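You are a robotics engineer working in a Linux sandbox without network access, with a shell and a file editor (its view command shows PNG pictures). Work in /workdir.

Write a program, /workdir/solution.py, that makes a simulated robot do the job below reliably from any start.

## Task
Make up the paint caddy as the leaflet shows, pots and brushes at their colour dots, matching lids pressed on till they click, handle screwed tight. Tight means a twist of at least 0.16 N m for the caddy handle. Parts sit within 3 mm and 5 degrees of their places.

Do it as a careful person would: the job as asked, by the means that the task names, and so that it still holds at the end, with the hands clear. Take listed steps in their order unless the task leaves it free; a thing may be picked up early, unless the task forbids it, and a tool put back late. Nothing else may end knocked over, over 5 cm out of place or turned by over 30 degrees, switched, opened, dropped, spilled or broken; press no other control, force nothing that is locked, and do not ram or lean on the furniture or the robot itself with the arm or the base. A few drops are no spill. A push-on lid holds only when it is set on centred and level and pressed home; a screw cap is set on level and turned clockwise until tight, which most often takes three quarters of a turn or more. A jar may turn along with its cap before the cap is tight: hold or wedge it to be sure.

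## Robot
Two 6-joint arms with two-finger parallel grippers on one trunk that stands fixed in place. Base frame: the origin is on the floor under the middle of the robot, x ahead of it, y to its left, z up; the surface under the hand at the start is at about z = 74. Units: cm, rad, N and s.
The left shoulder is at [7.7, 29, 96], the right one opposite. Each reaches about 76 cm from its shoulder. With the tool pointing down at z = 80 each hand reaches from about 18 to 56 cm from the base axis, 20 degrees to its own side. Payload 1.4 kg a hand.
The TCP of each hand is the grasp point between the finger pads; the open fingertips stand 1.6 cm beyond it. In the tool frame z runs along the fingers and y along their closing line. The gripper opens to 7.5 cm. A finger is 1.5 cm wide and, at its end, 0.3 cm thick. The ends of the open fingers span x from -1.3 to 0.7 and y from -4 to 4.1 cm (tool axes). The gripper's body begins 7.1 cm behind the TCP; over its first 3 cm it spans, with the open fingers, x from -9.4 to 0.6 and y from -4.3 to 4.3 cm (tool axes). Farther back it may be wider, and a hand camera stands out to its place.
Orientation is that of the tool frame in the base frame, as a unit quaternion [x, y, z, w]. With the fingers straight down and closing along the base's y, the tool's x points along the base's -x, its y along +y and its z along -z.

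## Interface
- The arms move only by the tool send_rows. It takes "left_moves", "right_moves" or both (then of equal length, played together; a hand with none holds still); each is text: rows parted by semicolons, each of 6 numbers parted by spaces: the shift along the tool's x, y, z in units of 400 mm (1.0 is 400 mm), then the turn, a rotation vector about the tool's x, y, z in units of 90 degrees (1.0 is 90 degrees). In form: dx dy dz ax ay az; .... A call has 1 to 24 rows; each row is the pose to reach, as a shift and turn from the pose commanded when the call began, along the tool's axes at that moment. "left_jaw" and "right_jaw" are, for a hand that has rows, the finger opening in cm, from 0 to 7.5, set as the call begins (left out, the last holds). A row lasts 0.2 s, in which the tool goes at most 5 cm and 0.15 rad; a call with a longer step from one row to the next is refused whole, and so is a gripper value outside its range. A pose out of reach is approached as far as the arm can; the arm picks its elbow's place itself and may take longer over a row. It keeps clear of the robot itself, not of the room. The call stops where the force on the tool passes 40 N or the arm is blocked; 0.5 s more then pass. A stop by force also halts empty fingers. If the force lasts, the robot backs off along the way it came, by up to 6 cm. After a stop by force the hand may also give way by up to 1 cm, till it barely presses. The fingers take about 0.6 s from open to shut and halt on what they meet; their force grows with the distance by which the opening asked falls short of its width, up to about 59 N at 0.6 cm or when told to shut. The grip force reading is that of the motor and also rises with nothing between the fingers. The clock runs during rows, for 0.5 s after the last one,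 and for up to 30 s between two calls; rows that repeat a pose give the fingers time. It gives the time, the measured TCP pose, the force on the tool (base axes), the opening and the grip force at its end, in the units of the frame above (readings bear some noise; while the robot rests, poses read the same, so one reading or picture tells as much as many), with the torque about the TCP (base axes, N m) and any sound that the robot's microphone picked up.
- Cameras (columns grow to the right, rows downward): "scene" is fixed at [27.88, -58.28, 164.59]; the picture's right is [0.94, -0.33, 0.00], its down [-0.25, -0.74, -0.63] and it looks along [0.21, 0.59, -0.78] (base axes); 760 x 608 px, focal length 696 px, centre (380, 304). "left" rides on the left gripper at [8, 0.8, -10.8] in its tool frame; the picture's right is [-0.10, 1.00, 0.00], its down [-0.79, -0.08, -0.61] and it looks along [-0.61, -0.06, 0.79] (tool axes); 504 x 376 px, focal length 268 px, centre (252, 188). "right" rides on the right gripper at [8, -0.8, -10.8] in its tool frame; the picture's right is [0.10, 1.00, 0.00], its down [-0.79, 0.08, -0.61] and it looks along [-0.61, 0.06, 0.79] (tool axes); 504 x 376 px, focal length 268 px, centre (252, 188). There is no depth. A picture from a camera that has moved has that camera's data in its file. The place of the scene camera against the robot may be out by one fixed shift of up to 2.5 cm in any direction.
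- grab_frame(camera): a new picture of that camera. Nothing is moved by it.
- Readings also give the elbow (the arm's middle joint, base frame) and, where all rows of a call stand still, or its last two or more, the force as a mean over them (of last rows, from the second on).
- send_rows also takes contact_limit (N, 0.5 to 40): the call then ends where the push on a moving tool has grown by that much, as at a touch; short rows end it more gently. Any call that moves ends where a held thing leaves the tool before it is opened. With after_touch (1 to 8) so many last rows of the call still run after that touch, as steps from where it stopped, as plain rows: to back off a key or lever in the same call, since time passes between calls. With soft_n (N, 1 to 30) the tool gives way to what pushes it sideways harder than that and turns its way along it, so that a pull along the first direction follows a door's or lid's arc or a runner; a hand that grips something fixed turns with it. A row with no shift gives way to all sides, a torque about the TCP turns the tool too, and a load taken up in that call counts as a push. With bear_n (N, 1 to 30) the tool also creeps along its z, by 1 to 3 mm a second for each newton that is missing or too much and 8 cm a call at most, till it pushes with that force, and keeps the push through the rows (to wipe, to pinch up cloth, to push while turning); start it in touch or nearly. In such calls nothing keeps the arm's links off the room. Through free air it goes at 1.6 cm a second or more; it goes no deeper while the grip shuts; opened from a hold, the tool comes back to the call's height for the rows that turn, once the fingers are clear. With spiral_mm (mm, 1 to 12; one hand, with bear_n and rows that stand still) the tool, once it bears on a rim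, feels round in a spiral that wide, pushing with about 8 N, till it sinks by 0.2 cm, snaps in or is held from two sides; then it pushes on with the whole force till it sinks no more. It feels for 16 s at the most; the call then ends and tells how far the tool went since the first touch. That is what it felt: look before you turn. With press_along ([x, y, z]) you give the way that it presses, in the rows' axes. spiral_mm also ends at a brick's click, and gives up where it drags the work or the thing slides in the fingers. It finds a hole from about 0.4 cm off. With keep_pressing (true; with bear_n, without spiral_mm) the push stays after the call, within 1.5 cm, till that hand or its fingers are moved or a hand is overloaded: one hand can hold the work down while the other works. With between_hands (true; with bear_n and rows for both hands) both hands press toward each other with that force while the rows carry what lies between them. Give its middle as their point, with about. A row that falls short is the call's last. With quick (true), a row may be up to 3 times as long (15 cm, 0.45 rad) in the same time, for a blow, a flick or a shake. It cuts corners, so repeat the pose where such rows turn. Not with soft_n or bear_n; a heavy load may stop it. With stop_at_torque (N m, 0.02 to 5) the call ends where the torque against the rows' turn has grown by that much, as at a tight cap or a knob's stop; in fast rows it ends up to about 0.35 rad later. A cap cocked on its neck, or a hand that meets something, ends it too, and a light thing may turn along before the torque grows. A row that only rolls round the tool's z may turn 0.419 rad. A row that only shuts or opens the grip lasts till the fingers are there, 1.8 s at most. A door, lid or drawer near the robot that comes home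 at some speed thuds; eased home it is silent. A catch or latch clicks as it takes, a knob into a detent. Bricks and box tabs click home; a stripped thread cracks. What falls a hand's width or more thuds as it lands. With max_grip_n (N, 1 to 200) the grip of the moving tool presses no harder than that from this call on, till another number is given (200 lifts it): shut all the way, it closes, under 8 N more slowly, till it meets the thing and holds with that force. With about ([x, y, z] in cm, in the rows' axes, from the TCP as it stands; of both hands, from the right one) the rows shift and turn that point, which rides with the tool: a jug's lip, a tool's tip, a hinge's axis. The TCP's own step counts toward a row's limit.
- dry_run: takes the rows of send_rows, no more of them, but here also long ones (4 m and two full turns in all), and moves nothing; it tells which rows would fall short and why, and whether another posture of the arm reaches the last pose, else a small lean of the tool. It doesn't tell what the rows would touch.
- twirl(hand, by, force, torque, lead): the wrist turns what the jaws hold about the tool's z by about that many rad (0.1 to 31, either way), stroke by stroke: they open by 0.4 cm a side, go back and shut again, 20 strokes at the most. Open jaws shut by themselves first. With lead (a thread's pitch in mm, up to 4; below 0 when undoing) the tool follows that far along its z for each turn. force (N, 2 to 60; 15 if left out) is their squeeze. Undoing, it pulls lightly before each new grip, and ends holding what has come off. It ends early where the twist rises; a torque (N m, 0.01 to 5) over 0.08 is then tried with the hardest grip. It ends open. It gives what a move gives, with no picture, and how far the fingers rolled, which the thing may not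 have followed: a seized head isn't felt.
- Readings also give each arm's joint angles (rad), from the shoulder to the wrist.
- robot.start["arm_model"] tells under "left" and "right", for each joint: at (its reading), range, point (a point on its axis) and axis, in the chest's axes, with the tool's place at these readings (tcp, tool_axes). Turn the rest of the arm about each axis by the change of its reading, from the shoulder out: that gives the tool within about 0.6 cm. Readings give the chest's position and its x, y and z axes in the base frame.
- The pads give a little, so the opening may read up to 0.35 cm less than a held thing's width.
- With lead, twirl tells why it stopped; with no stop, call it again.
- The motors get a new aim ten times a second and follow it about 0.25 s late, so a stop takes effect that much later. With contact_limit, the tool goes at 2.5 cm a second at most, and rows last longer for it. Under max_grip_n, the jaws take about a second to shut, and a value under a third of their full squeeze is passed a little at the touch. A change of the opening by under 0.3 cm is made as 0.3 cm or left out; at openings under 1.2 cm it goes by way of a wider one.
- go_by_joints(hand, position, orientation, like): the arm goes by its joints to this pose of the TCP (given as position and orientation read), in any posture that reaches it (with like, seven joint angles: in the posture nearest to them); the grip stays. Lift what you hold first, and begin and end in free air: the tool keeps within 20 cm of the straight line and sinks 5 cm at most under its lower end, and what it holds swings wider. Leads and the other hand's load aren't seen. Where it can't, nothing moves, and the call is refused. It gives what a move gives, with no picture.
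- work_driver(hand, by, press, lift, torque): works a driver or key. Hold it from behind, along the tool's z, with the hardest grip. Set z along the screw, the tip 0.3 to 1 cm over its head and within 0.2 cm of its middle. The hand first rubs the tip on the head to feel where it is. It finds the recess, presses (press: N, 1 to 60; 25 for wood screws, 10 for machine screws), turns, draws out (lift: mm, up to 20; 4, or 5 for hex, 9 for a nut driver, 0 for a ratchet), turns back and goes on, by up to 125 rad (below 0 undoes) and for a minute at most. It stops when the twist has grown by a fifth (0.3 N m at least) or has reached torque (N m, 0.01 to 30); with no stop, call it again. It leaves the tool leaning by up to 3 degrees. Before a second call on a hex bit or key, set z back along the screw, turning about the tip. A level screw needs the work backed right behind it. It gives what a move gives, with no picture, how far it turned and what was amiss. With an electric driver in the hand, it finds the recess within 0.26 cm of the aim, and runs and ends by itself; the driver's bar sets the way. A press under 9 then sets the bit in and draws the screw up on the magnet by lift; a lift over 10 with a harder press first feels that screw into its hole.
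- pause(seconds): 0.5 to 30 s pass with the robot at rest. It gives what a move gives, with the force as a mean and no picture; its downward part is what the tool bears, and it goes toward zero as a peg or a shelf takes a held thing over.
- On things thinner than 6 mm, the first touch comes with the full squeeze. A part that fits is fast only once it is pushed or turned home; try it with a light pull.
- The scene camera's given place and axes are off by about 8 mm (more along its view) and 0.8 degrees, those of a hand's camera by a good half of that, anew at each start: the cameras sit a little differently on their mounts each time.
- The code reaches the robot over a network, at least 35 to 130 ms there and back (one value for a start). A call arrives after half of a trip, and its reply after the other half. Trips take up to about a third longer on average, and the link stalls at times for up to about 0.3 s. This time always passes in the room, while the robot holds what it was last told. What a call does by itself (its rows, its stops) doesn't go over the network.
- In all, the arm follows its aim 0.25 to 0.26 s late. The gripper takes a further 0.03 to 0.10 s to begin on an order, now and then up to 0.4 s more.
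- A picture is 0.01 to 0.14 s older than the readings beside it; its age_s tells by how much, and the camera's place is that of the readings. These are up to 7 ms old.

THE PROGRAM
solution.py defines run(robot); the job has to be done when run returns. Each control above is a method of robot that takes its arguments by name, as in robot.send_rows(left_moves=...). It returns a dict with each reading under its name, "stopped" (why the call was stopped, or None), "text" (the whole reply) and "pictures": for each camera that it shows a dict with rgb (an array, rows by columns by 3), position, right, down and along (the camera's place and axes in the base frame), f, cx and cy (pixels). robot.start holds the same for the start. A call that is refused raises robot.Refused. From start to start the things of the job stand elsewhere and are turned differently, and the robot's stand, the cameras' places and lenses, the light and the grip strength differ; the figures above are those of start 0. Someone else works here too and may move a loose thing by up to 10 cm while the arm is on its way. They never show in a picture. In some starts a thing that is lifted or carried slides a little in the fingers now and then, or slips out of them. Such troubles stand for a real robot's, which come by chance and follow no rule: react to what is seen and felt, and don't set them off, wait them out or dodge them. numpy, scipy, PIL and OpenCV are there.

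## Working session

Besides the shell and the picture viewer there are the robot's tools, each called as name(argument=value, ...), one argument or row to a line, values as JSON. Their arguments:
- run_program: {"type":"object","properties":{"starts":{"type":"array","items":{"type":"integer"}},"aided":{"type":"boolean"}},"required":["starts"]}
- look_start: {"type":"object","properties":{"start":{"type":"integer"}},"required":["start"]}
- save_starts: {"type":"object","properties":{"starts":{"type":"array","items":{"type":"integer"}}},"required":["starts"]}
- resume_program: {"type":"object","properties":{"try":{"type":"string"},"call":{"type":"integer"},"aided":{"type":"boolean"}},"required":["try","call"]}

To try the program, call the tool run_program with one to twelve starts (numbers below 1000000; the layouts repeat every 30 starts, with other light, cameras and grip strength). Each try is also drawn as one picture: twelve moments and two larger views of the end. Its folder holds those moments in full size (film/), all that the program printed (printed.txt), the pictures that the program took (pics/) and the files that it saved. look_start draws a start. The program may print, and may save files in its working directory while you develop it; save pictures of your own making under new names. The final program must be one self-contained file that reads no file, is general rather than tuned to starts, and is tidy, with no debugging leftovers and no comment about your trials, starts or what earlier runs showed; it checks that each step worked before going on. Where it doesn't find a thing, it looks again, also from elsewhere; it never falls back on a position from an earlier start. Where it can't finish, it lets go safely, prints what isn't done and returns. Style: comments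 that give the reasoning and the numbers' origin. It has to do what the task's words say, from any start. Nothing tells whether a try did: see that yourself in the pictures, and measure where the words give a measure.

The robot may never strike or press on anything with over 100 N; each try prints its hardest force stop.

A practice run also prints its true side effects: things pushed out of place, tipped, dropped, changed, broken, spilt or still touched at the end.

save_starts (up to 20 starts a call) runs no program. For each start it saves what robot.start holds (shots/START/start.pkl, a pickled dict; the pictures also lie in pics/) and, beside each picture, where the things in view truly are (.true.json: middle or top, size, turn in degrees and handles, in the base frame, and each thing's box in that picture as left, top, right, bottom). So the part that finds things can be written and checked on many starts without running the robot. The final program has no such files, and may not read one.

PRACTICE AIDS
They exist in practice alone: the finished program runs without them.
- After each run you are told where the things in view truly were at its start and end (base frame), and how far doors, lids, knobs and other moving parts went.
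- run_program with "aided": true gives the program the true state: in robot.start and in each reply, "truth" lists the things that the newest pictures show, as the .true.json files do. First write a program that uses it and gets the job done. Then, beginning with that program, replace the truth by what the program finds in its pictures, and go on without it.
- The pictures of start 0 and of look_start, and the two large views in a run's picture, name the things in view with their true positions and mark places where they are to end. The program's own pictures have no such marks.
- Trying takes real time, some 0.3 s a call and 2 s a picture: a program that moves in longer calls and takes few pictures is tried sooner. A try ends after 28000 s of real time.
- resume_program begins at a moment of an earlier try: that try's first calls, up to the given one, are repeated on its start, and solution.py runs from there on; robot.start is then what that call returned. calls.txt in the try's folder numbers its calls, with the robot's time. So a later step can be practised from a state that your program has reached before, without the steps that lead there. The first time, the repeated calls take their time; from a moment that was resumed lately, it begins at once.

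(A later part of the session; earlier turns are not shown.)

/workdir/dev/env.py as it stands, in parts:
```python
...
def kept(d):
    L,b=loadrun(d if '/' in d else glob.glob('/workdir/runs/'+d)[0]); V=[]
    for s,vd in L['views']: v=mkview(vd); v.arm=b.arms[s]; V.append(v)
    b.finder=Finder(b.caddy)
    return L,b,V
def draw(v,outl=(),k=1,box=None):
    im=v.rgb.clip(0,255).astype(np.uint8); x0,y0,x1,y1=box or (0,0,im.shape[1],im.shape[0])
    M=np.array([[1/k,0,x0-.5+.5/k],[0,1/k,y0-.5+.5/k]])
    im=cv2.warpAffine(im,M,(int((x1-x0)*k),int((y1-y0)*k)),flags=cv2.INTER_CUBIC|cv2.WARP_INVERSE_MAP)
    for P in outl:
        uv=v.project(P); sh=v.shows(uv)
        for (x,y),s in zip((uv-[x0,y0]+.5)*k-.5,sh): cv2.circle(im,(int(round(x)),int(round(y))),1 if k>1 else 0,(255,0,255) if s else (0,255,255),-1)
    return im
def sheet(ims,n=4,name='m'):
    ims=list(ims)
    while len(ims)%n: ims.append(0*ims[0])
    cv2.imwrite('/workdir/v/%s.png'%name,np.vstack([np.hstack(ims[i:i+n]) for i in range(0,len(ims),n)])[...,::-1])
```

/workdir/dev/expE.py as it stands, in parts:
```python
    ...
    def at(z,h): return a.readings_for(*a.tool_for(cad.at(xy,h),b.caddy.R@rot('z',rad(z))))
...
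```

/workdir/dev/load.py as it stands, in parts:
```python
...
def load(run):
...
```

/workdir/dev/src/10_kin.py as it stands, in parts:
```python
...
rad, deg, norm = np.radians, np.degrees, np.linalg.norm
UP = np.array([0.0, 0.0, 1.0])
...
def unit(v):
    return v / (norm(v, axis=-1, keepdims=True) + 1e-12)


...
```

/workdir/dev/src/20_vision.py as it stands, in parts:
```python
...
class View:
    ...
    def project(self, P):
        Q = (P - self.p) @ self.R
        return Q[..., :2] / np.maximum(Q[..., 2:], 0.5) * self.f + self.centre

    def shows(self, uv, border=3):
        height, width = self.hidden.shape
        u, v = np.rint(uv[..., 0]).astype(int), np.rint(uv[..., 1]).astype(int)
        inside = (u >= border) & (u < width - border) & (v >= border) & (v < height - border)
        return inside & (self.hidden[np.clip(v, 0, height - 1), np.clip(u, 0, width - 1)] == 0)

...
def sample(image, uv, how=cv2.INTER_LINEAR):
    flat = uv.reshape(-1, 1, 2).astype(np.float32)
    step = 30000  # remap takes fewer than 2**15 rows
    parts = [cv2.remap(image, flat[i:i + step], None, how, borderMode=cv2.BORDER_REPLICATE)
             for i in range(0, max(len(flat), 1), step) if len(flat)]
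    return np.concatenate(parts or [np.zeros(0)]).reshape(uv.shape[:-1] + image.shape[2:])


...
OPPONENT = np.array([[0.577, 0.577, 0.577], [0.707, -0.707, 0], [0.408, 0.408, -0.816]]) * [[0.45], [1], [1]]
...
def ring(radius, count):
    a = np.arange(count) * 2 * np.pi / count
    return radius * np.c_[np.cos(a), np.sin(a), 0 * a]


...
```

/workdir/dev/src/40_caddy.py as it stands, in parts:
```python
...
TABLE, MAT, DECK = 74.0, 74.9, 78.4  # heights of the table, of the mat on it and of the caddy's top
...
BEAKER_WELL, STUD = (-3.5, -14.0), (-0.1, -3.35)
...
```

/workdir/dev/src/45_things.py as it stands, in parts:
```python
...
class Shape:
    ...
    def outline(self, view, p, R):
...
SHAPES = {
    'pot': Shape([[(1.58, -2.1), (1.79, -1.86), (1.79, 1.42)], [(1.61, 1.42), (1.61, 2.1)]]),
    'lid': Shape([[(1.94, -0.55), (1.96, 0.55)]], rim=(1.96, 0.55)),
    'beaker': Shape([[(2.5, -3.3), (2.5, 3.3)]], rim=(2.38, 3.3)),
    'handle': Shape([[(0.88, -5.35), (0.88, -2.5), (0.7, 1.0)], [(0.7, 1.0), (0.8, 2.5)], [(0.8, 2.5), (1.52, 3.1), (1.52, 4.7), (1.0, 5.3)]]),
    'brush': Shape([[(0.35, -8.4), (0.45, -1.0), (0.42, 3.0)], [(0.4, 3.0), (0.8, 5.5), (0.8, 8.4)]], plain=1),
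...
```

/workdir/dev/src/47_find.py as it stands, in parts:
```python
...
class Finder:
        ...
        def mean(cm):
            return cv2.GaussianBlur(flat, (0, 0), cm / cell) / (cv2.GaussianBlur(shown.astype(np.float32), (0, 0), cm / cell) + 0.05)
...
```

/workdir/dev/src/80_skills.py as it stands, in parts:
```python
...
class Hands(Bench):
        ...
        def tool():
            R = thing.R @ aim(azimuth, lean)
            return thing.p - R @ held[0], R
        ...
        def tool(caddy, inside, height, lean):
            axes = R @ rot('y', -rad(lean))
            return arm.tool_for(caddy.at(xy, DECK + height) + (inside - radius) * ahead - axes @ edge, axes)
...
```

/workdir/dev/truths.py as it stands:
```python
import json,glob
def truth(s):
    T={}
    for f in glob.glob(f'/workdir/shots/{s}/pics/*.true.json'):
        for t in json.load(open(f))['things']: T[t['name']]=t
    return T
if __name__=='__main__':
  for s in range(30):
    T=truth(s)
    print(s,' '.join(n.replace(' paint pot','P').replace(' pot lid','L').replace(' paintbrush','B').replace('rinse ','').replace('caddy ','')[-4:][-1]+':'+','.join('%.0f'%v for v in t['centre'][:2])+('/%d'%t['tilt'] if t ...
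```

```bash
cd /workdir/runs; cat 015_start21/out.txt | cut -c1-200 | head -90
```

```text
handle 0.5050588986512876 [60.68 35.19 76.43] [0.61 0.79 0.08]
brown handle plan 8.2 left 115 40 300 [27. 19. 75.]
  pre 61 96 [ 0.02 -0.29 -0.09] rating 0.23
  at [-0.08 -0.08  0.3 ]
  gap 2.97 41.5
  held 69 93 [-0.37 -0.01  0.04] [-1.   4.   0.3]
  held 72 96 [0.27 0.03 0.76] [  0.5 -11.1   0.5]
  down [-0.05  0.01  0.27]
brown handle plan 3.8 left 55 0 340 True
  pre 100 141 [-0.38  0.46  0.03] rating 0.47
  at [0.   0.   0.07]
  gap 3.0 40.2
  held 98 120 [ 0.13 -0.02 -0.2 ] [ 0.3 -2.5 -0.3]
  held 101 117 [ 0.32 -0.01  0.35] [-0.1 11.6  0.5]
  held 106 133 [-0.41 -0.   -0.21] [ 0.3 -7.2  0.1]
  TRUE ('handle', 'brown') [0.1  0.05 8.4 ] tilt 1 yaw 159.0 [81.4, 92.2]
  foot [-0.52  0.12  1.83] [ 0.5  5.1 -0.4] mid [-0.03  0.09  8.51]
  held 95 117 [0.39 0.01 0.18] [-0.2  6.9 -0.2]
  held 114 145 [-0.32 -0.   -0.32] [ -0.1 -13.3  -0.4]
  TRUE ('handle', 'brown') [0.1  0.05 8.4 ] tilt 1 yaw 159.0 [81.4, 92.2]
  foot [ 0.48 -0.06  0.6 ] [-0.4 -6.4  0.6] mid [-0.11  0.02  7.27]
  over [-0.06  0.01  0.44] [ 0.2 -0.1  0. ] [ 1. -0. -2.] [0.03 0.06 0.08]
  in [0.17 0.06 0.08] [ 0.1 -0.2 -0. ] [-0.  0.  7.] [ 0.11  0.2  -0.01]
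  TRUE ('handle', 'brown') [0.1  0.05 8.4 ] tilt 1 yaw 159.0 [81.4, 92.2]
  in [ 0.57 -0.12 -0.02] [ 0.1 -1.4 -0.1] [-1.  1.  8.] [0.12 0.24 0.  ]
  TRUE ('handle', 'brown') [0.1  0.05 8.4 ] tilt 1 yaw 159.0 [81.4, 92.2]
  in [ 0.84 -0.09 -0.09] [ 0.1 -1.9 -0.1] [-1. -0.  7.] [0.08 0.09 0.02]
  TRUE ('handle', 'brown') [0.1  0.05 8.4 ] tilt 1 yaw 159.0 [81.4, 92.2]
range 410.0 260.0 340
  turn 15.0 325.0 [ 0.3  -0.12 -0.07] [  0.1  -0.9 -14.5] [-6.  1.  2.] [-0.09 -0.14  0.11] lag -0.5 
  turn 30.0 310.0 [-0.3   0.29 -0.91] [  0.2   1.  -29. ] [-6. -0.  1.] [ 0.   -0.11  0.1 ] lag -1.0 
  turn 45.0 295.0 [-0.15  0.4  -0.96] [ -0.    0.5 -43.9] [-8.  1.  3.] [ 0.07 -0.03  0.11] lag -1.1 
  turn 50.0 290.0 [-0.11  0.37 -0.92] [ -0.    0.6 -49.1] [-9.  2.  4.] [ 0.11 -0.04  0.15] lag -0.9 
  TRUE ('handle', 'brown') [0.1  0.05 8.4 ] tilt 1 yaw 159.0 [81.4, 92.2]
  turn 65.0 375.0 [ 0.13  0.03 -0.99] [-0.2 -0.5 35.9] [ 6. -4.  1.] [-0.03  0.07  0.13] lag -0.9 
  turn 80.0 360.0 [ 0.09  0.04 -1.02] [-0.1 -0.3 21.1] [ 5. -4.  3.] [-0.1   0.02  0.13] lag -1.1 
  turn 95.0 345.0 [ 0.03  0.11 -1.04] [0.1 0.  6. ] [ 6. -3.  2.] [-0.08  0.02  0.12] lag -1.0 
  turn 110.0 330.0 [-0.09  0.1  -1.1 ] [-0.1  0.1 -9. ] [-6.  1.  4.] [-0.14  0.02  0.13] lag -1.0 
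  turn 125.0 315.0 [-0.07  0.16 -1.1 ] [ -0.1   0.2 -24.3] [-8.  2.  4.] [-0.03 -0.03  0.13] lag -0.7 
  turn 140.0 300.0 [-0.08  0.18 -1.09] [ -0.1   0.5 -38.7] [-7.  2.  4.] [ 0.02 -0.04  0.12] lag -1.3 
  turn 150.0 290.0 [-0.06  0.2  -1.07] [ -0.1   0.4 -48.8] [-7.  0.  3.] [-0.06  0.06  0.13] lag -1.2 
  TRUE ('handle', 'brown') [0.1  0.05 8.4 ] tilt 1 yaw 159.0 [81.4, 92.2]
  turn 165.0 375.0 [ 0.22  0.06 -1.1 ] [-0.2 -0.6 36.1] [ 6. -4.  2.] [-0.13 -0.04  0.13] lag -1.1 
  turn 180.0 360.0 [ 0.16  0.03 -1.11] [-0.3 -0.3 21.5] [ 8. -5.  2.] [-0.06  0.14  0.14] lag -1.5 
  turn 195.0 345.0 [ 0.17  0.07 -1.12] [-0.3 -0.3  6.1] [ 6. -3.  2.] [-0.07  0.09  0.12] lag -1.1 
  turn 210.0 330.0 [ 0.02  0.05 -1.19] [-0.2  0.1 -8.6] [-7.  3.  3.] [-0.15 -0.05  0.13] lag -1.4 
  turn 225.0 315.0 [ 0.02  0.09 -1.2 ] [ -0.2   0.1 -23.8] [-8.  2.  4.] [-0.11 -0.05  0.11] lag -1.2 
  turn 240.0 300.0 [ 0.02  0.09 -1.17] [ -0.2   0.3 -39. ] [-7.  2.  4.] [-0.05  0.01  0.11] lag -1.0 
  turn 250.0 290.0 [ 0.02  0.11 -1.14] [ -0.2   0.5 -49. ] [-8.  2.  3.] [-0.02  0.01  0.14] lag -1.0 
  TRUE ('handle', 'brown') [0.1  0.05 8.4 ] tilt 1 yaw 159.0 [81.4, 92.2]
  turn 265.0 375.0 [ 0.28  0.1  -1.12] [-0.2 -0.7 36.1] [ 5. -4.  3.] [-0.11 -0.04  0.1 ] lag -1.1 
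  turn 280.0 360.0 [ 0.23  0.07 -1.15] [-0.2 -0.3 21.2] [ 5. -3.  2.] [-0.19 -0.06  0.15] lag -1.2 
  turn 295.0 345.0 [ 0.22  0.07 -1.14] [-0.2 -0.4  6.2] [ 7. -4.  2.] [-0.07  0.09  0.14] lag -1.2 
  turn 310.0 330.0 [ 0.06  0.06 -1.18] [-0.1  0.2 -8.7] [-7.  2.  3.] [-0.18 -0.07  0.14] lag -1.3 
  turn 325.0 315.0 [ 0.07  0.05 -1.2 ] [ -0.2   0.  -23.9] [-7.  1.  5.] [-0.01  0.01  0.12] lag -1.1 
  turn 340.0 300.0 [ 0.05  0.04 -1.21] [ -0.4   0.  -39.2] [-8.  2.  4.] [-0.02  0.12  0.1 ] lag -0.8 
  turn 350.0 290.0 [ 0.05  0.02 -1.21] [ -0.3   0.1 -49. ] [-8. -0.  4.] [0.   0.16 0.12] lag -1.0 
  TRUE ('handle', 'brown') [0.1  0.05 8.4 ] tilt 1 yaw 159.0 [81.4, 92.2]
  turn 365.0 375.0 [ 0.22  0.08 -1.13] [-0.1 -0.7 35.9] [ 6. -5.  2.] [0.09 0.06 0.09] lag -0.9 
  turn 380.0 360.0 [ 0.17  0.08 -1.14] [-0.1 -0.6 20.9] [ 7. -4.  2.] [0.05 0.12 0.17] lag -0.9 
  turn 395.0 345.0 [ 0.13  0.09 -1.15] [ 0.  -0.4  6.1] [ 6. -3.  2.] [-0.04  0.09  0.14] lag -1.1 
  turn 410.0 330.0 [ 0.05  0.09 -1.26] [ 0.1  0.1 -9.4] [-8.  2.  4.] [-0.11 -0.08  0.15] lag -0.6 
  turn 425.0 315.0 [ 0.06  0.1  -1.27] [ -0.   -0.1 -23.9] [-7.  2.  4.] [0.   0.   0.13] lag -1.1 
  turn 440.0 300.0 [ 0.02  0.12 -1.25] [  0.1   0.4 -38.8] [-8.  1.  4.] [-0.04  0.07  0.11] lag -1.2 
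  turn 450.0 290.0 [ 0.07  0.1  -1.24] [ -0.    0.1 -48.9] [-6.  0.  3.] [0.02 0.03 0.09] lag -1.1 
  TRUE ('handle', 'brown') [0.1  0.05 8.4 ] tilt 1 yaw 159.0 [81.4, 92.2]
  turn 465.0 375.0 [ 0.14  0.03 -1.28] [-0.  -0.4 35.7] [ 5. -4.  2.] [ 0.   -0.02  0.14] lag -0.7 
  turn 480.0 360.0 [ 0.05  0.08 -1.29] [-0.1 -0.1 20.7] [ 6. -4.  1.] [0.05 0.03 0.11] lag -0.7 
  turn 495.0 345.0 [ 0.04  0.1  -1.31] [-0.1 -0.   6.2] [ 6. -3.  2.] [-0.07  0.14  0.12] lag -1.2 
  turn 510.0 330.0 [-0.08  0.12 -1.36] [-0.2  0.3 -9.1] [-8.  2.  3.] [-0.01 -0.03  0.11] lag -0.9 
  turn 525.0 315.0 [-0.07  0.13 -1.35] [ -0.1   0.4 -23.9] [-8.  2.  5.] [-0.07 -0.1   0.14] lag -1.1 
  turn 540.0 300.0 [-0.07  0.21 -1.35] [ -0.1   0.7 -38.9] [-8.  2.  3.] [ 0.05 -0.08  0.09] lag -1.1 
  turn 550.0 290.0 [-0.05  0.2  -1.36] [ -0.1   0.5 -48.9] [-8.  0.  2.] [0.01 0.07 0.13] lag -1.1 
  TRUE ('handle', 'brown') [0.1  0.05 8.4 ] tilt 1 yaw 159.0 [81.4, 92.2]
  turn 565.0 375.0 [ 0.14  0.04 -1.37] [-0.2 -0.3 35.9] [ 5. -4.  2.] [-0.01 -0.03  0.14] lag -0.9 
  turn 580.0 360.0 [ 0.13  0.05 -1.36] [-0.2 -0.5 21. ] [ 7. -4.  2.] [-0.06  0.12  0.12] lag -1.0 
  turn 595.0 345.0 [ 0.07  0.1  -1.37] [-0.2 -0.   6.1] [ 6. -3.  2.] [-0.07  0.04  0.13] lag -1.1 
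  turn 610.0 330.0 [-0.08  0.07 -1.46] [-0.2  0.1 -8.8] [-6.  3.  3.] [-0.15  0.05  0.16] lag -1.2 
  turn 625.0 315.0 [-0.04  0.11 -1.46] [ -0.3   0.1 -24.2] [-8.  2.  4.] [-0.06 -0.05  0.14] lag -0.8 
  turn 640.0 300.0 [-0.07  0.15 -1.46] [ -0.4   0.3 -39. ] [-7.  1.  4.] [0.02 0.09 0.11] lag -1.0 
  turn 650.0 290.0 [-0.05  0.17 -1.42] [ -0.3   0.5 -48.8] [-8.  0.  3.] [-0.05  0.06  0.14] lag -1.2 
  TRUE ('handle', 'brown') [0.1  0.05 8.4 ] tilt 1 yaw 159.0 [81.4, 92.2]
  turn 665.0 375.0 [ 0.08  0.04 -1.54] [-0.1 -0.1 36. ] [ 5. -4.  2.] [-0.12 -0.06  0.12] lag -1.0 
  turn 680.0 360.0 [ 0.05  0.04 -1.56] [-0.2  0.  21.1] [ 5. -4.  2.] [-0.02 -0.04  0.15] lag -1.1 
  turn 695.0 345.0 [ 0.05  0.12 -1.57] [-0.2  0.   5.7] [ 5. -4.  3.] [-0.06  0.04  0.14] lag -0.7 
  turn 710.0 330.0 [-0.07  0.13 -1.61] [-0.1  0.3 -9.1] [-6.  3.  3.] [-0.15 -0.08  0.12] lag -0.9 
  turn 725.0 315.0 [-0.07  0.14 -1.62] [ -0.2   0.4 -23.8] [-8.  2.  5.] [-0.04 -0.04  0.12] lag -1.2 
  turn 740.0 300.0 [-0.04  0.18 -1.6 ] [ -0.2   0.5 -39.1] [-8.  1.  5.] [ 0.05 -0.08  0.13] lag -0.9 
  turn 750.0 290.0 [-0.03  0.17 -1.59] [ -0.2   0.6 -49.1] [-7.  1.  3.] [-0.05  0.08  0.13] lag -0.9 
  TRUE ('handle', 'brown') [0.1  0.05 8.4 ] tilt 1 yaw 159.0 [81.4, 92.2]
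```

```bash
cd /workdir/runs; cat 015_start21/out.txt | cut -c1-200 | tail -n +91; cat 015_start21/printed.txt | tail -5; ls 015_start21
```

```text
  turn 765.0 375.0 [ 0.05  0.01 -1.69] [-0.1 -0.2 36.2] [ 5. -4.  2.] [-0.05 -0.01  0.15] lag -1.2 
  turn 780.0 360.0 [ 0.04  0.05 -1.71] [-0.  -0.2 20.8] [ 5. -4.  3.] [0.02 0.08 0.1 ] lag -0.8 
  turn 795.0 345.0 [-0.    0.08 -1.71] [ 0.  -0.1  6.2] [ 6. -3.  2.] [-0.07  0.16  0.14] lag -1.2 
  turn 810.0 330.0 [-0.09  0.09 -1.8 ] [-0.2  0.2 -8.7] [-8.  4.  5.] [-0.18 -0.03  0.16] lag -1.3 
  turn 825.0 315.0 [-0.09  0.16 -1.8 ] [ -0.3   0.2 -23.8] [-8.  2.  4.] [-0.03 -0.05  0.16] lag -1.2 
  turn 840.0 300.0 [-0.12  0.19 -1.78] [ -0.1   0.5 -38.6] [-7.  1.  4.] [-0.03  0.03  0.12] lag -1.4 
  turn 850.0 290.0 [-0.07  0.23 -1.71] [ -0.2   0.6 -49.3] [-8.  2.  3.] [-0.01 -0.01  0.14] lag -0.7 
  TRUE ('handle', 'brown') [0.1  0.05 8.4 ] tilt 1 yaw 159.0 [81.4, 92.2]
  turn 865.0 375.0 [ 0.19  0.07 -1.92] [-0.1 -0.4 36.1] [ 6. -4.  2.] [-0.05 -0.03  0.11] lag -1.1 
  turn 880.0 360.0 [ 0.16  0.08 -1.91] [-0.1 -0.3 21.2] [ 6. -4.  2.] [-0.13  0.07  0.12] lag -1.2 
  turn 895.0 345.0 [ 0.11  0.08 -1.94] [-0.1 -0.   6.2] [ 5. -2.  2.] [-0.13 -0.01  0.08] lag -1.2 
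  turn 910.0 330.0 [ 0.03  0.07 -1.98] [-0.1 -0.  -9.1] [-6.  2.  5.] [-0.03  0.02  0.17] lag -0.9 
  turn 925.0 315.0 [ 0.04  0.1  -1.99] [ -0.2  -0.1 -24. ] [-6.  1.  4.] [-0.02  0.11  0.12] lag -1.0 
  turn 940.0 300.0 [ 0.03  0.12 -1.99] [ -0.    0.2 -38.9] [-6.  1.  3.] [-0.1   0.13  0.08] lag -1.1 
  turn 950.0 290.0 [ 0.05  0.14 -1.98] [ -0.    0.2 -49.2] [-7.  0.  4.] [0.   0.06 0.13] lag -0.8 
  TRUE ('handle', 'brown') [0.1  0.05 8.4 ] tilt 1 yaw 159.0 [81.4, 92.2]
  turn 965.0 375.0 [ 0.12  0.06 -2.12] [-0.3 -0.2 36. ] [ 5. -5.  2.] [-0.04 -0.03  0.11] lag -1.0 
  turn 980.0 360.0 [ 0.08  0.08 -2.13] [-0.1 -0.2 21.2] [ 4. -4.  2.] [-0.16  0.06  0.14] lag -1.2 
  turn 995.0 345.0 [ 0.07  0.1  -2.13] [-0.1 -0.1  5.9] [ 5. -3.  3.] [-0.04  0.17  0.11] lag -0.9 
  turn 1010.0 330.0 [-0.06  0.13 -2.18] [-0.1  0.2 -9. ] [-7.  1.  3.] [-0.11 -0.01  0.15] lag -1.0 
  turn 1025.0 315.0 [-0.01  0.16 -2.17] [ -0.1   0.3 -24.2] [-7.  2.  4.] [-0.02 -0.1   0.12] lag -0.8 
  turn 1040.0 300.0 [-0.    0.17 -2.18] [ -0.1   0.3 -39. ] [-7.  2.  4.] [-0.07 -0.02  0.12] lag -1.0 
  turn 1050.0 290.0 [-0.03  0.18 -2.18] [ -0.3   0.4 -48.9] [-8.  2.  4.] [0.01 0.05 0.12] lag -1.1 
  TRUE ('handle', 'brown') [0.1  0.05 8.4 ] tilt 1 yaw 159.0 [81.4, 92.2]
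  turn 1065.0 375.0 [ 0.04  0.01 -2.25] [-0.2 -0.  35.6] [ 5. -5.  3.] [-0.01  0.04  0.13] lag -0.6 
  turn 1080.0 360.0 [ 0.06  0.05 -2.27] [-0.1 -0.2 21. ] [ 3. -3.  3.] [-0.07 -0.02  0.13] lag -1.0 
  turn 1095.0 345.0 [ 0.05  0.11 -2.27] [ 0.  -0.3  5.8] [ 6. -3.  2.] [-0.03  0.15  0.13] lag -0.8 
  turn 1110.0 330.0 [-0.09  0.1  -2.33] [-0.2  0.4 -8.7] [-6.  2.  4.] [-0.15  0.    0.13] lag -1.3 
  turn 1125.0 315.0 [-0.08  0.12 -2.35] [ -0.2   0.4 -24. ] [-9.  2.  5.] [-0.02 -0.04  0.11] lag -1.0 
  turn 1140.0 300.0 [-0.06  0.16 -2.35] [ -0.4   0.4 -39.1] [-7.  2.  4.] [0.03 0.01 0.12] lag -0.9 
  turn 1150.0 290.0 [-0.05  0.19 -2.32] [ -0.2   0.6 -48.8] [-9.  2.  4.] [-0.04  0.    0.13] lag -1.2 
  TRUE ('handle', 'brown') [0.1  0.05 8.4 ] tilt 1 yaw 159.0 [81.4, 92.2]
  turn 1165.0 375.0 [ 0.2   0.13 -2.22] [-0.1 -0.4 35.8] [ 6. -5.  2.] [0.03 0.02 0.12] lag -0.8 
  turn 1180.0 360.0 [ 0.22  0.1  -2.23] [-0.1 -0.6 21. ] [ 5. -3.  2.] [-0.05  0.01  0.1 ] lag -1.0 
  turn 1195.0 345.0 [ 0.15  0.08 -2.24] [-0.2 -0.2  6.1] [ 6. -3.  2.] [-0.07  0.04  0.12] lag -1.1 
  turn 1210.0 330.0 [ 0.05  0.1  -2.29] [-0.2  0.2 -9.1] [-7.  2.  4.] [-0.05 -0.12  0.16] lag -0.9 
  turn 1225.0 315.0 [ 0.06  0.12 -2.31] [ -0.2   0.  -24. ] [-8.  2.  3.] [-0.03 -0.06  0.12] lag -1.0 
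  turn 1240.0 300.0 [ 0.02  0.12 -2.31] [ -0.2   0.3 -39. ] [-8.  1.  4.] [-0.03  0.    0.13] lag -1.0 
  turn 1250.0 290.0 [ 0.04  0.16 -2.31] [  0.    0.2 -48.8] [-7.  0.  2.] [-0.03  0.13  0.13] lag -1.2 
  TRUE ('handle', 'brown') [0.1  0.05 8.4 ] tilt 1 yaw 159.0 [81.4, 92.2]
  turn 1265.0 375.0 [ 0.12  0.08 -2.33] [-0.2 -0.1 36.2] [ 5. -5.  2.] [-0.09 -0.05  0.13] lag -1.2 
  turn 1280.0 360.0 [ 0.14  0.08 -2.33] [-0.2 -0.2 20.9] [ 6. -4.  2.] [-0.01  0.05  0.14] lag -0.9 
  turn 1295.0 345.0 [ 0.11  0.14 -2.32] [-0.1 -0.   6.1] [ 7. -2.  2.] [-0.02  0.04  0.12] lag -1.1 
  turn 1310.0 330.0 [ 0.01  0.14 -2.36] [-0.2  0.  -9.1] [-5.  2.  4.] [-0.06 -0.01  0.11] lag -0.9 
  turn 1325.0 315.0 [ 0.05  0.15 -2.39] [ -0.2  -0.  -24.1] [-7.  2.  4.] [-0.03  0.02  0.13] lag -0.9 
  turn 1340.0 300.0 [ 0.04  0.14 -2.38] [ -0.    0.1 -38.9] [-7.  1.  3.] [-0.11  0.1   0.12] lag -1.1 
  turn 1350.0 290.0 [ 0.05  0.15 -2.37] [  0.    0.3 -48.9] [-7.  1.  3.] [-0.06  0.01  0.14] lag -1.1 
  TRUE ('handle', 'brown') [0.1  0.05 8.4 ] tilt 1 yaw 159.0 [81.4, 92.2]
calls.txt
film
film.png
log.pkl
out.txt
pics
printed.txt
solution.py
```

View /workdir/runs/015_start21/film.png

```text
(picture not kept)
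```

```bash
cd /workdir/dev; cat > t27.py <<'EOF'
from env import *
L,b,V=kept('015_start21'); ims=[]
for i,v in enumerate(V):
    if v.arm.side=='right' and i>18:
        u,w=v.project(b.caddy.at(STUD,DECK+1)).astype(int)
        im=draw(v,[b.caddy.at(STUD)+ring(.88,24)],4,(u-25,w-25,u+25,w+45))[::-1,::-1].copy(); cv2.putText(im,'%d'%i,(4,14),0,.5,(255,0,0)); ims.append(im)
sheet(ims,7)
L,b,V=kept('015_start1'); ims=[]
for i,v in enumerate(V):
    if i>18 and i<31:
        im=draw(v,[],1)[::-1,::-1].copy(); cv2.putText(im,'%d'%i,(4,14),0,.5,(255,0,0)); ims.append(im)
sheet(ims,4,'n')
EOF
python t27.py
```

```text
(no output)
```

View /workdir/v/m.png

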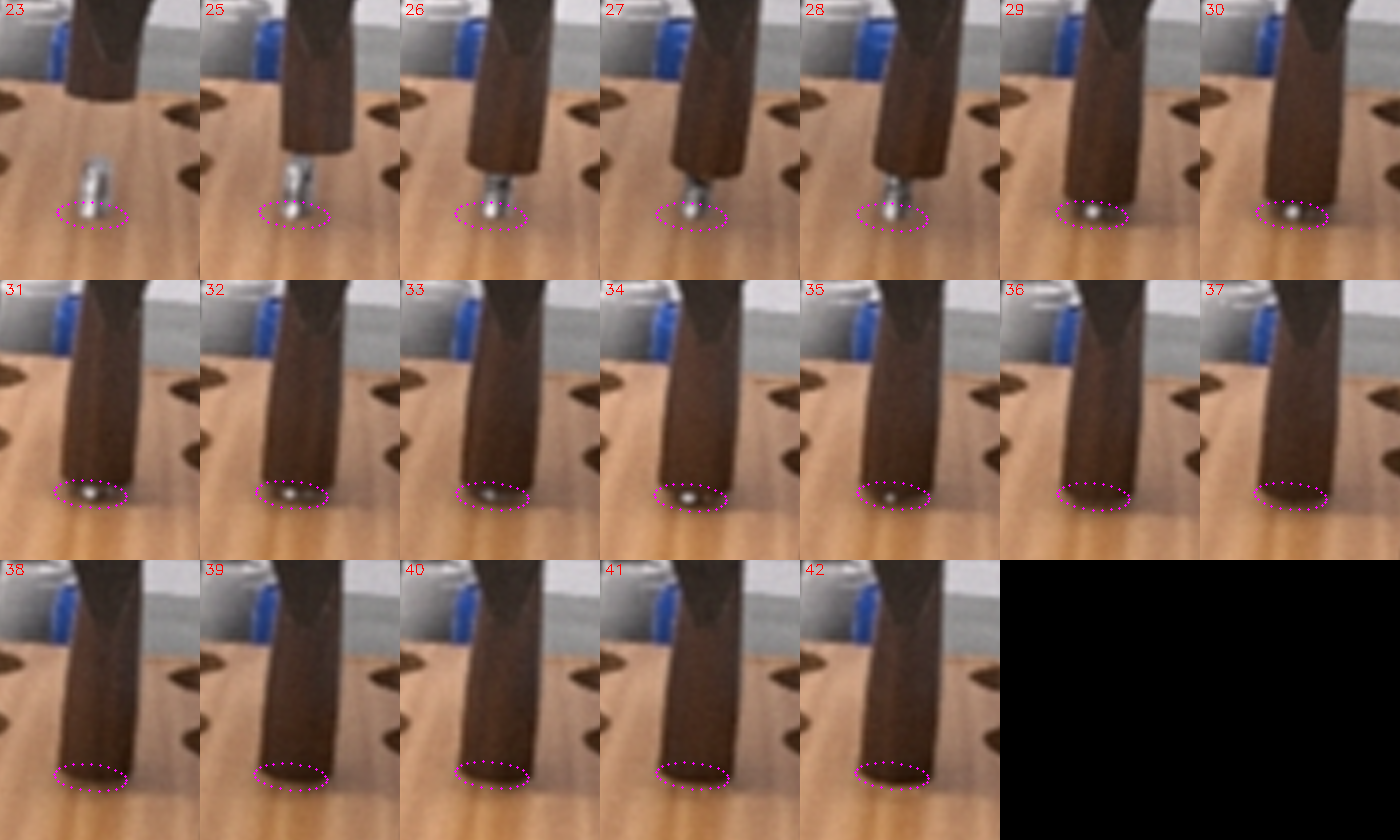

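View /workdir/v/n.png

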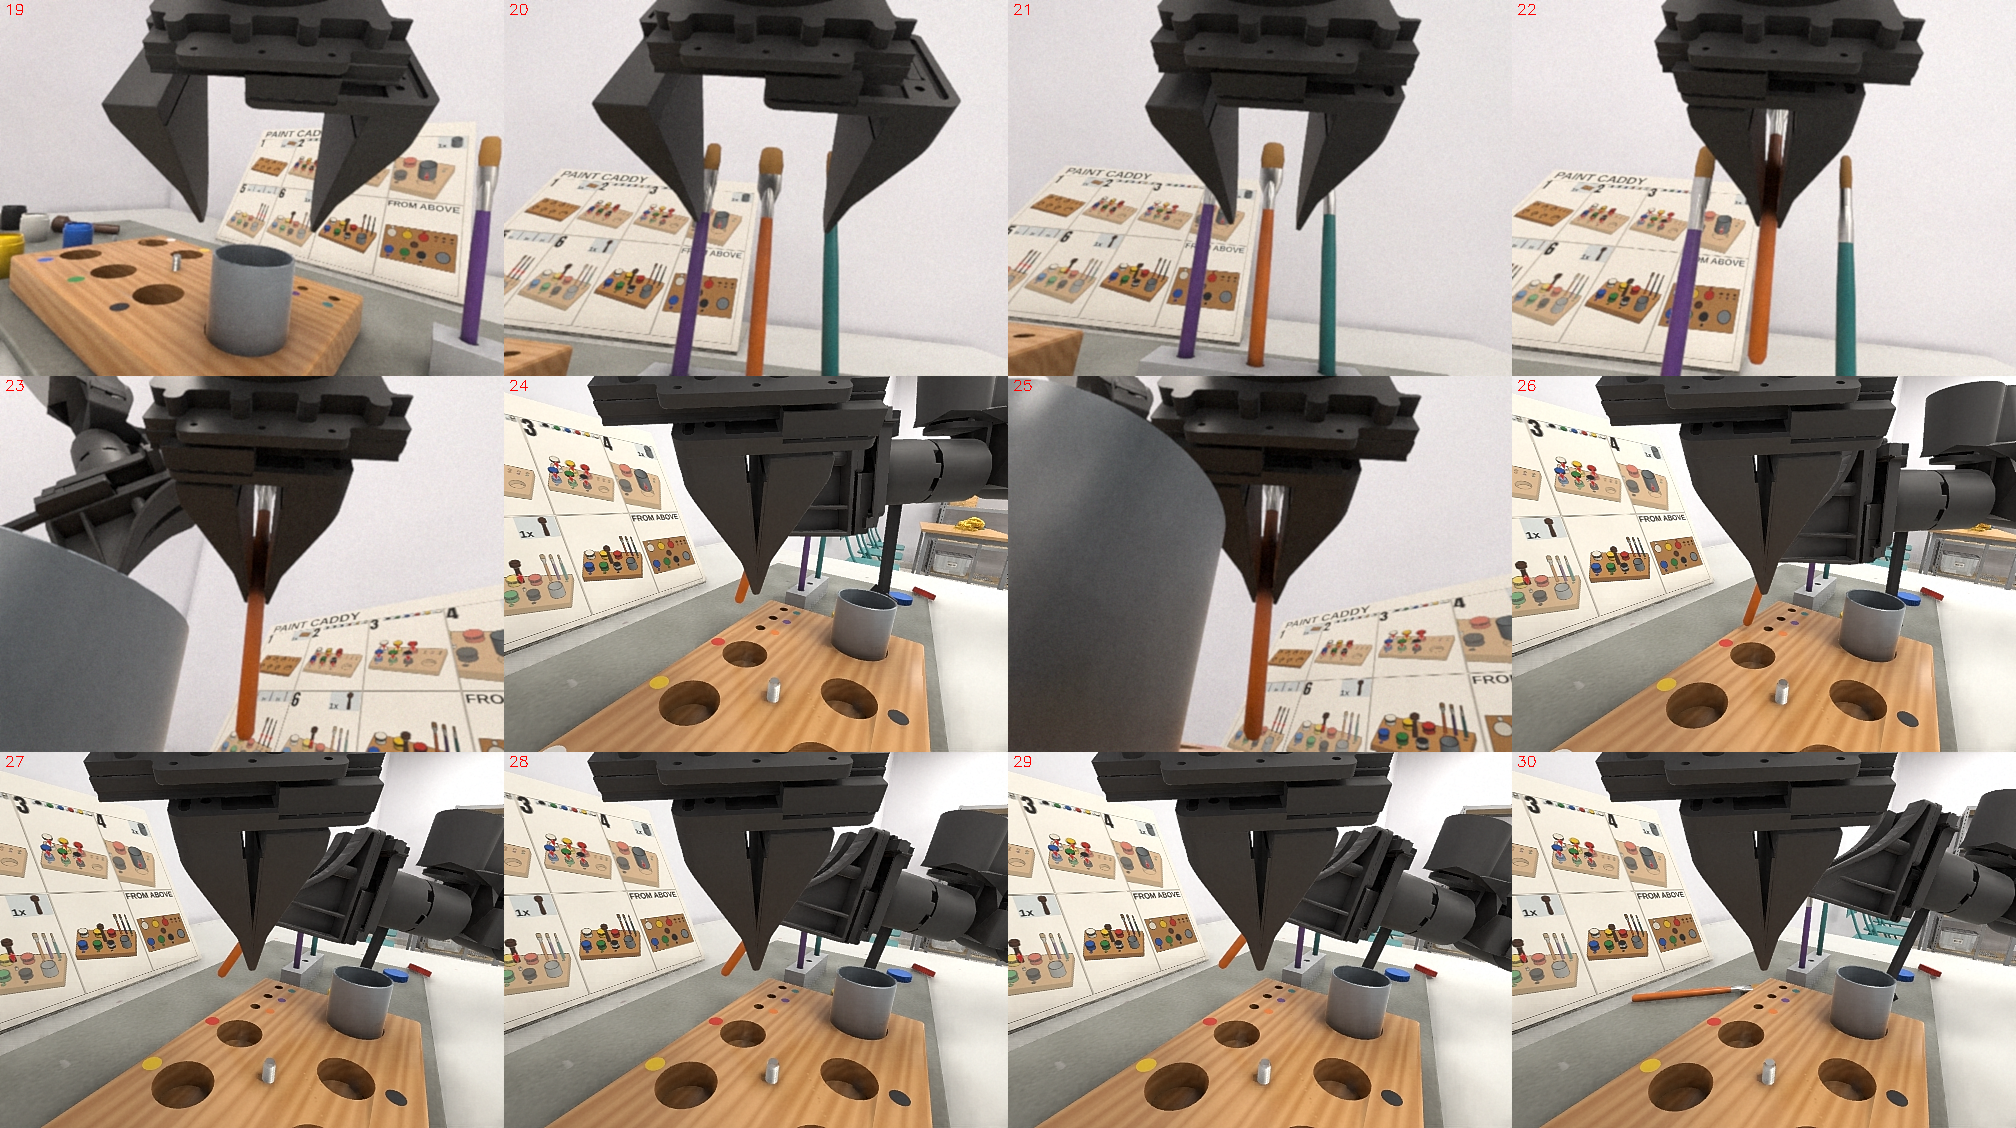

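```bash
cd /workdir/dev; cat > t28.py <<'EOF'
from fitshape import *
L,b,V=kept('015_start1'); ims=[]
for i,v in enumerate(V):
    if i>19 and v.arm.side=='right': print(i,v.load and v.load[:2],v.gap)
# widths along the brush in the first in-hand picture of each brush, with the pose at grasp (upright)
import matplotlib; matplotlib.use('Agg'); import matplotlib.pyplot as plt
fig,ax=plt.subplots(2,1,figsize=(12,8))
def widths(v,p,R,hs):
    out=[]
    for h in hs:
        c=p+h*R[:,2]; side=unit(np.cross(R[:,2],c-v.p)); s=np.linspace(-1.2,1.2,121); uv=v.project(c+s[:,None]*side)
        if not v.shows(uv[[40,80]]).all(): out.append((np.nan,np.nan)); continue
        pr=sample(v.rgb,uv,cv2.INTER_CUBIC); g=norm(np.gradient(pr,axis=0)@OPPONENT.T,axis=1)
        a=s[:55][g[:55].argmax()]; c=s[66:][g[66:].argmax()]; out.append(((c-a)/2,(c+a)/2))
    return np.array(out)
hs=np.arange(-8.8,8.8,.1)
seen=set()
for i,v in enumerate(V):
    if v.load and v.load[0]=='brush' and v.load[1] not in seen:
        seen.add(v.load[1]); h=v.load[2]; p,R=v.tool; w=widths(v,p+R@h[0],R@h[1],hs); ax[0].plot(hs,w[:,0],'.',label=str(i)); ax[1].plot(hs,w[:,1],'.')
        u=V[i-1]; p,R=v.things['brush',v.load[1]]; p,R=u.things['brush',v.load[1]]; w=widths(u,p,R,hs); ax[0].plot(hs,w[:,0],'x',label=str(i-1))
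        ims.append(draw(v,[SHAPES['brush'].outline(v,v.tool[0]+v.tool[1]@h[0],v.tool[1]@h[1])[0]],4,(220,0,300,200))[::-1,::-1]); ims.append(draw(u,[],4,(220,40,300,240))[::-1,::-1])
ax[0].legend(); ax[0].grid(); ax[0].set_ylim(.1,.8); plt.savefig('/workdir/v/n.png'); sheet(ims,6)
EOF
python t28.py
```

```text
20 None 7.02
21 None 3.47
22 ('brush', 'orange') 0.82
23 ('brush', 'orange') 0.82
25 ('brush', 'orange') 0.82
31 None 6.98
32 None 3.51
33 ('brush', 'purple') 0.82
34 ('brush', 'purple') 0.82
36 ('brush', 'purple') 0.82
42 None 6.98
43 None 3.47
44 ('brush', 'teal') 0.82
45 ('brush', 'teal') 0.82
47 ('brush', 'teal') 0.82Traceback (most recent call last):
  File "/workdir/dev/t28.py", line 6, in <module>
    import matplotlib; matplotlib.use('Agg'); import matplotlib.pyplot as plt
    ^^^^^^^^^^^^^^^^^
ModuleNotFoundError: No module named 'matplotlib'
```

View /workdir/v/m.png

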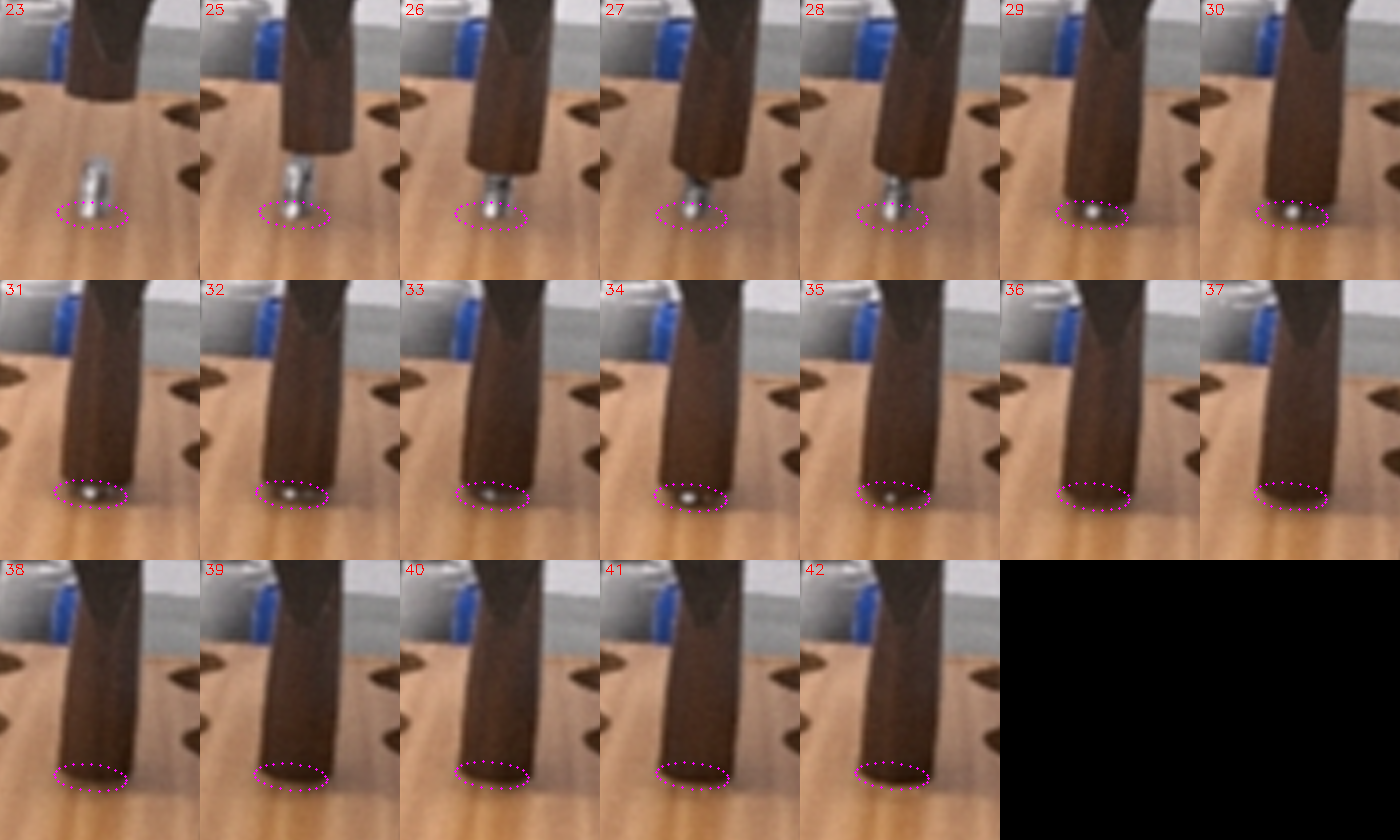

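View /workdir/v/n.png

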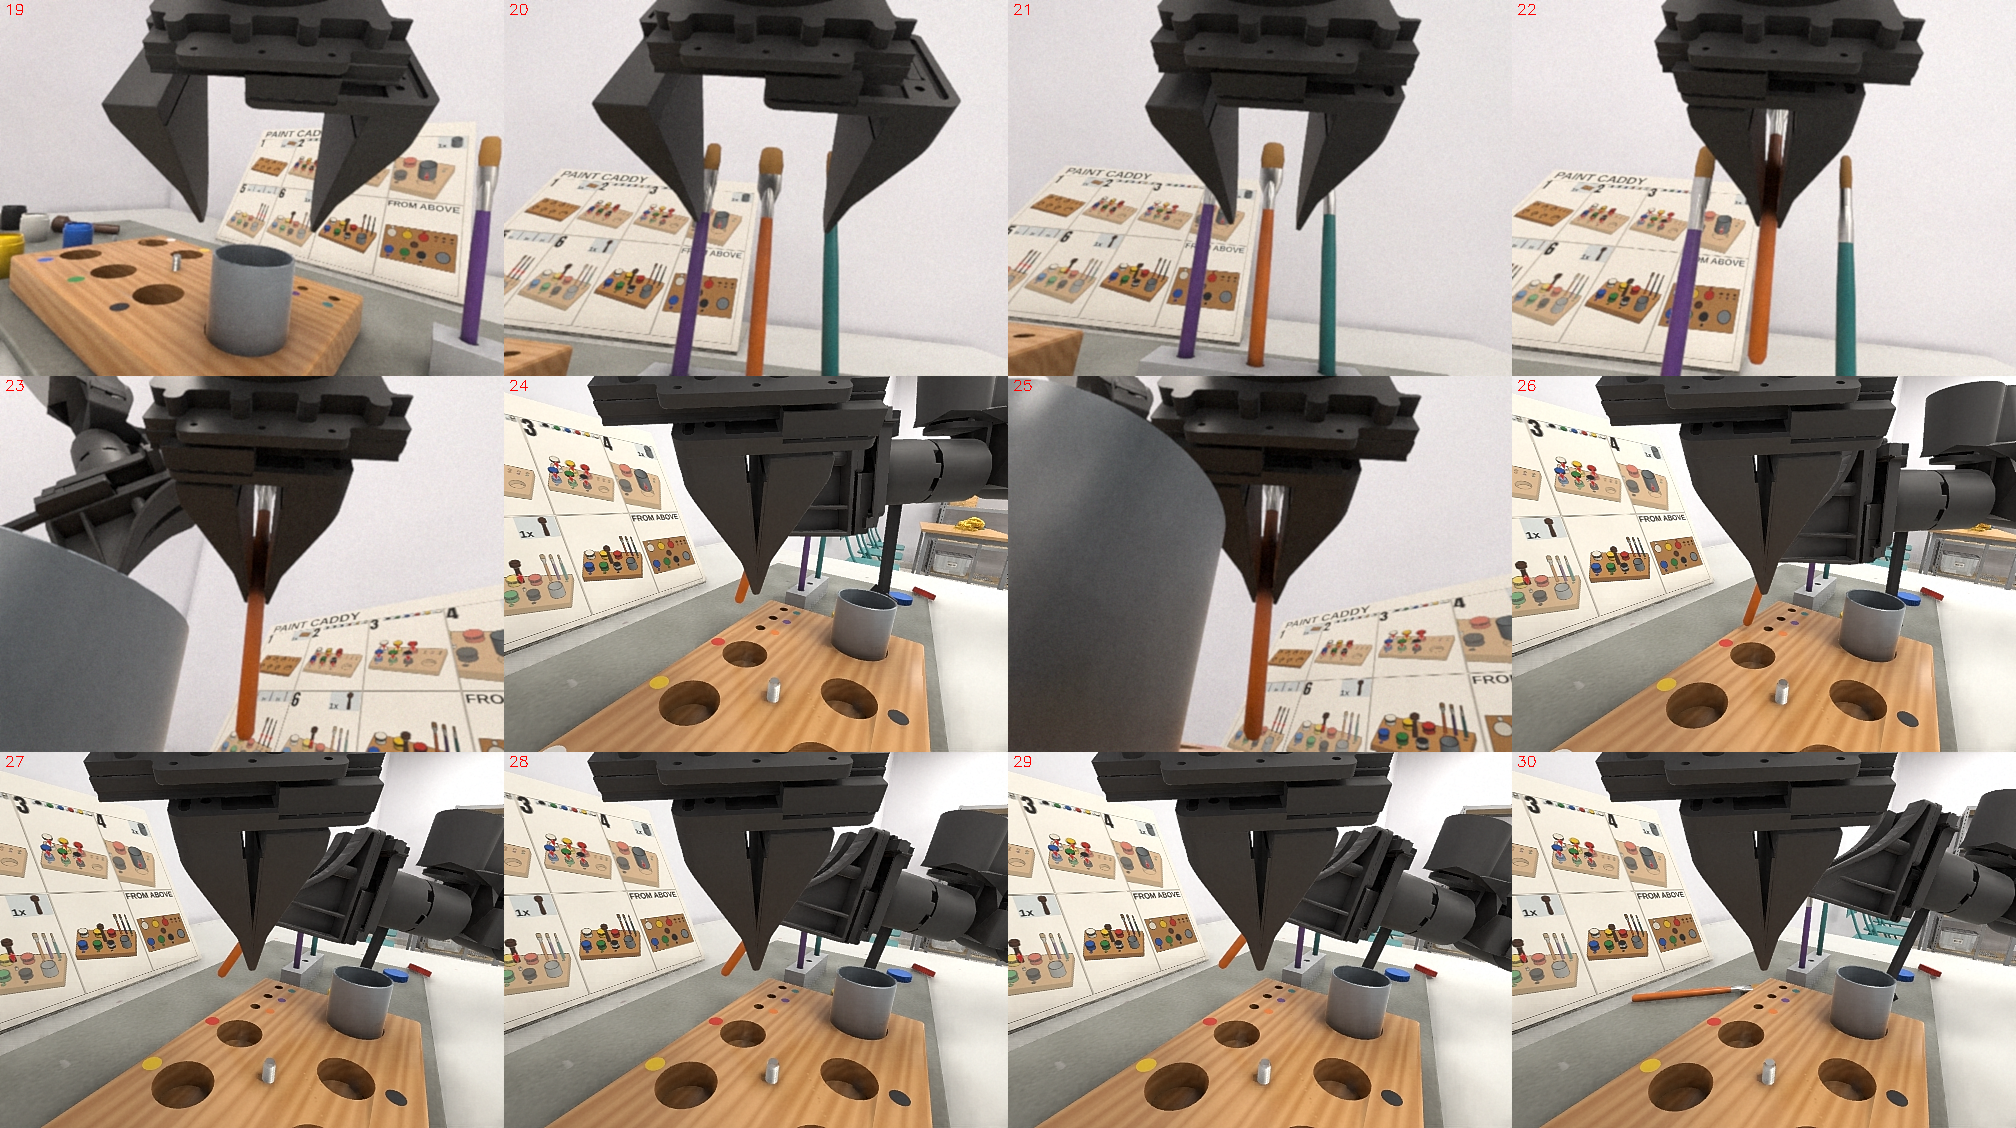

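```bash
cd /workdir/dev; cat > t28.py <<'EOF'
from fitshape import *
def widths(v,p,R,hs,w=1.0):
    out=[]
    for h in hs:
        c=p+h*R[:,2]; side=unit(np.cross(R[:,2],c-v.p)); s=np.linspace(-w,w,201); uv=np.mean([sample(v.rgb,v.project(c+d*R[:,2]+s[:,None]*side),cv2.INTER_CUBIC) for d in (-.08,0,.08)],0)
        if not v.shows(v.project(c+np.array([-.4,.4])[:,None]*w*side)).all(): out.append((np.nan,np.nan)); continue
        g=ndimage.gaussian_filter1d(norm(np.gradient(uv,axis=0)@OPPONENT.T,axis=1),3)
        a=s[:90][g[:90].argmax()]; c=s[111:][g[111:].argmax()]; out.append(((c-a)/2,(c+a)/2))
    return np.array(out)
if __name__=='__main__':
  L,b,V=kept('015_start1'); ims=[]
  hs=np.r_[np.arange(-8.6,-7.9,.1),np.arange(-7.5,8.8,.5)]; W=[]
  for i in (22,33,44):
    v=V[i]; h=v.load[2]; p,R=v.tool; W.append(widths(v,p+R@h[0],R@h[1],hs)[:,0])
    u=V[i-1]; p,R=u.things['brush',v.load[1]]; W.append(widths(u,p,R,hs)[:,0])
    ims.append(draw(v,[SHAPES['brush'].outline(v,v.tool[0]+v.tool[1]@h[0],v.tool[1]@h[1])[0]],4,(220,0,280,170))[::-1,::-1]); ims.append(draw(u,[p+np.arange(-8,9)[:,None]*UP+[0,.7,0]],2.5,(200,0,296,272))[::-1,::-1])
  print(np.c_[hs,np.array(W).T]); sheet(ims,6)
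EOF
python t28.py
```

```text
[[-8.6    nan   nan  0.47   nan  0.16   nan]
 [-8.5    nan   nan  0.23   nan  0.28   nan]
 [-8.4   0.55   nan  0.28   nan  0.31   nan]
 [-8.3   0.67   nan  0.33   nan  0.35   nan]
 [-8.2   0.48   nan  0.4    nan  0.41   nan]
 [-8.1   0.5    nan  0.42   nan  0.43   nan]
 [-8.    0.29   nan  0.43   nan  0.44   nan]
 [-7.5   0.43   nan  0.43   nan  0.68   nan]
 [-7.    0.43   nan  0.44   nan  0.43   nan]
 [-6.5   0.43   nan  0.43   nan  0.43   nan]
 [-6.    0.43   nan  0.44   nan  0.57   nan]
 [-5.5   0.43   nan  0.53  0.48  0.54   nan]
 [-5.    0.44  0.46  0.57  0.43  0.51  0.43]
 [-4.5   0.43  0.44  0.43  0.44  0.45  0.43]
 [-4.    0.43  0.44  0.63  0.44  0.44  0.44]
 [-3.5   0.44  0.44  0.44  0.44  0.44  0.44]
 [-3.    0.44  0.44  0.45  0.43  0.43  0.43]
 [-2.5   0.44  0.44  0.44  0.43  0.44  0.73]
 [-2.    0.44  0.44  0.43  0.45   nan  0.44]
 [-1.5    nan  0.44   nan  0.44   nan  0.66]
 [-1.     nan  0.44   nan  0.44   nan  0.44]
 [-0.5    nan  0.44   nan  0.43   nan  0.43]
 [ 0.     nan  0.44   nan  0.67   nan  0.44]
 [ 0.5    nan  0.44   nan  0.45   nan  0.53]
 [ 1.     nan  0.44   nan  0.43   nan  0.47]
 [ 1.5    nan  0.43   nan  0.43   nan  0.43]
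 [ 2.     nan  0.43   nan  0.41   nan  0.42]
 [ 2.5    nan  0.41   nan  0.4    nan  0.39]
 [ 3.     nan  0.4    nan  0.39   nan  0.39]
 [ 3.5    nan  0.38   nan  0.4    nan  0.38]
 [ 4.     nan  0.25   nan  0.76   nan  0.55]
 [ 4.5    nan  0.23   nan  0.42   nan  0.25]
 [ 5.     nan  0.4    nan  0.45   nan  0.23]
 [ 5.5    nan  0.49   nan  0.68   nan  0.68]
 [ 6.     nan  0.61   nan  0.52   nan  0.17]
 [ 6.5    nan  0.73   nan  0.49   nan  0.33]
 [ 7.     nan  0.76   nan  0.52   nan  0.35]
 [ 7.5    nan  0.81   nan  0.51   nan  0.33]
 [ 8.     nan  0.74   nan   nan   nan  0.3 ]
 [ 8.5    nan   nan   nan   nan   nan   nan]]
```

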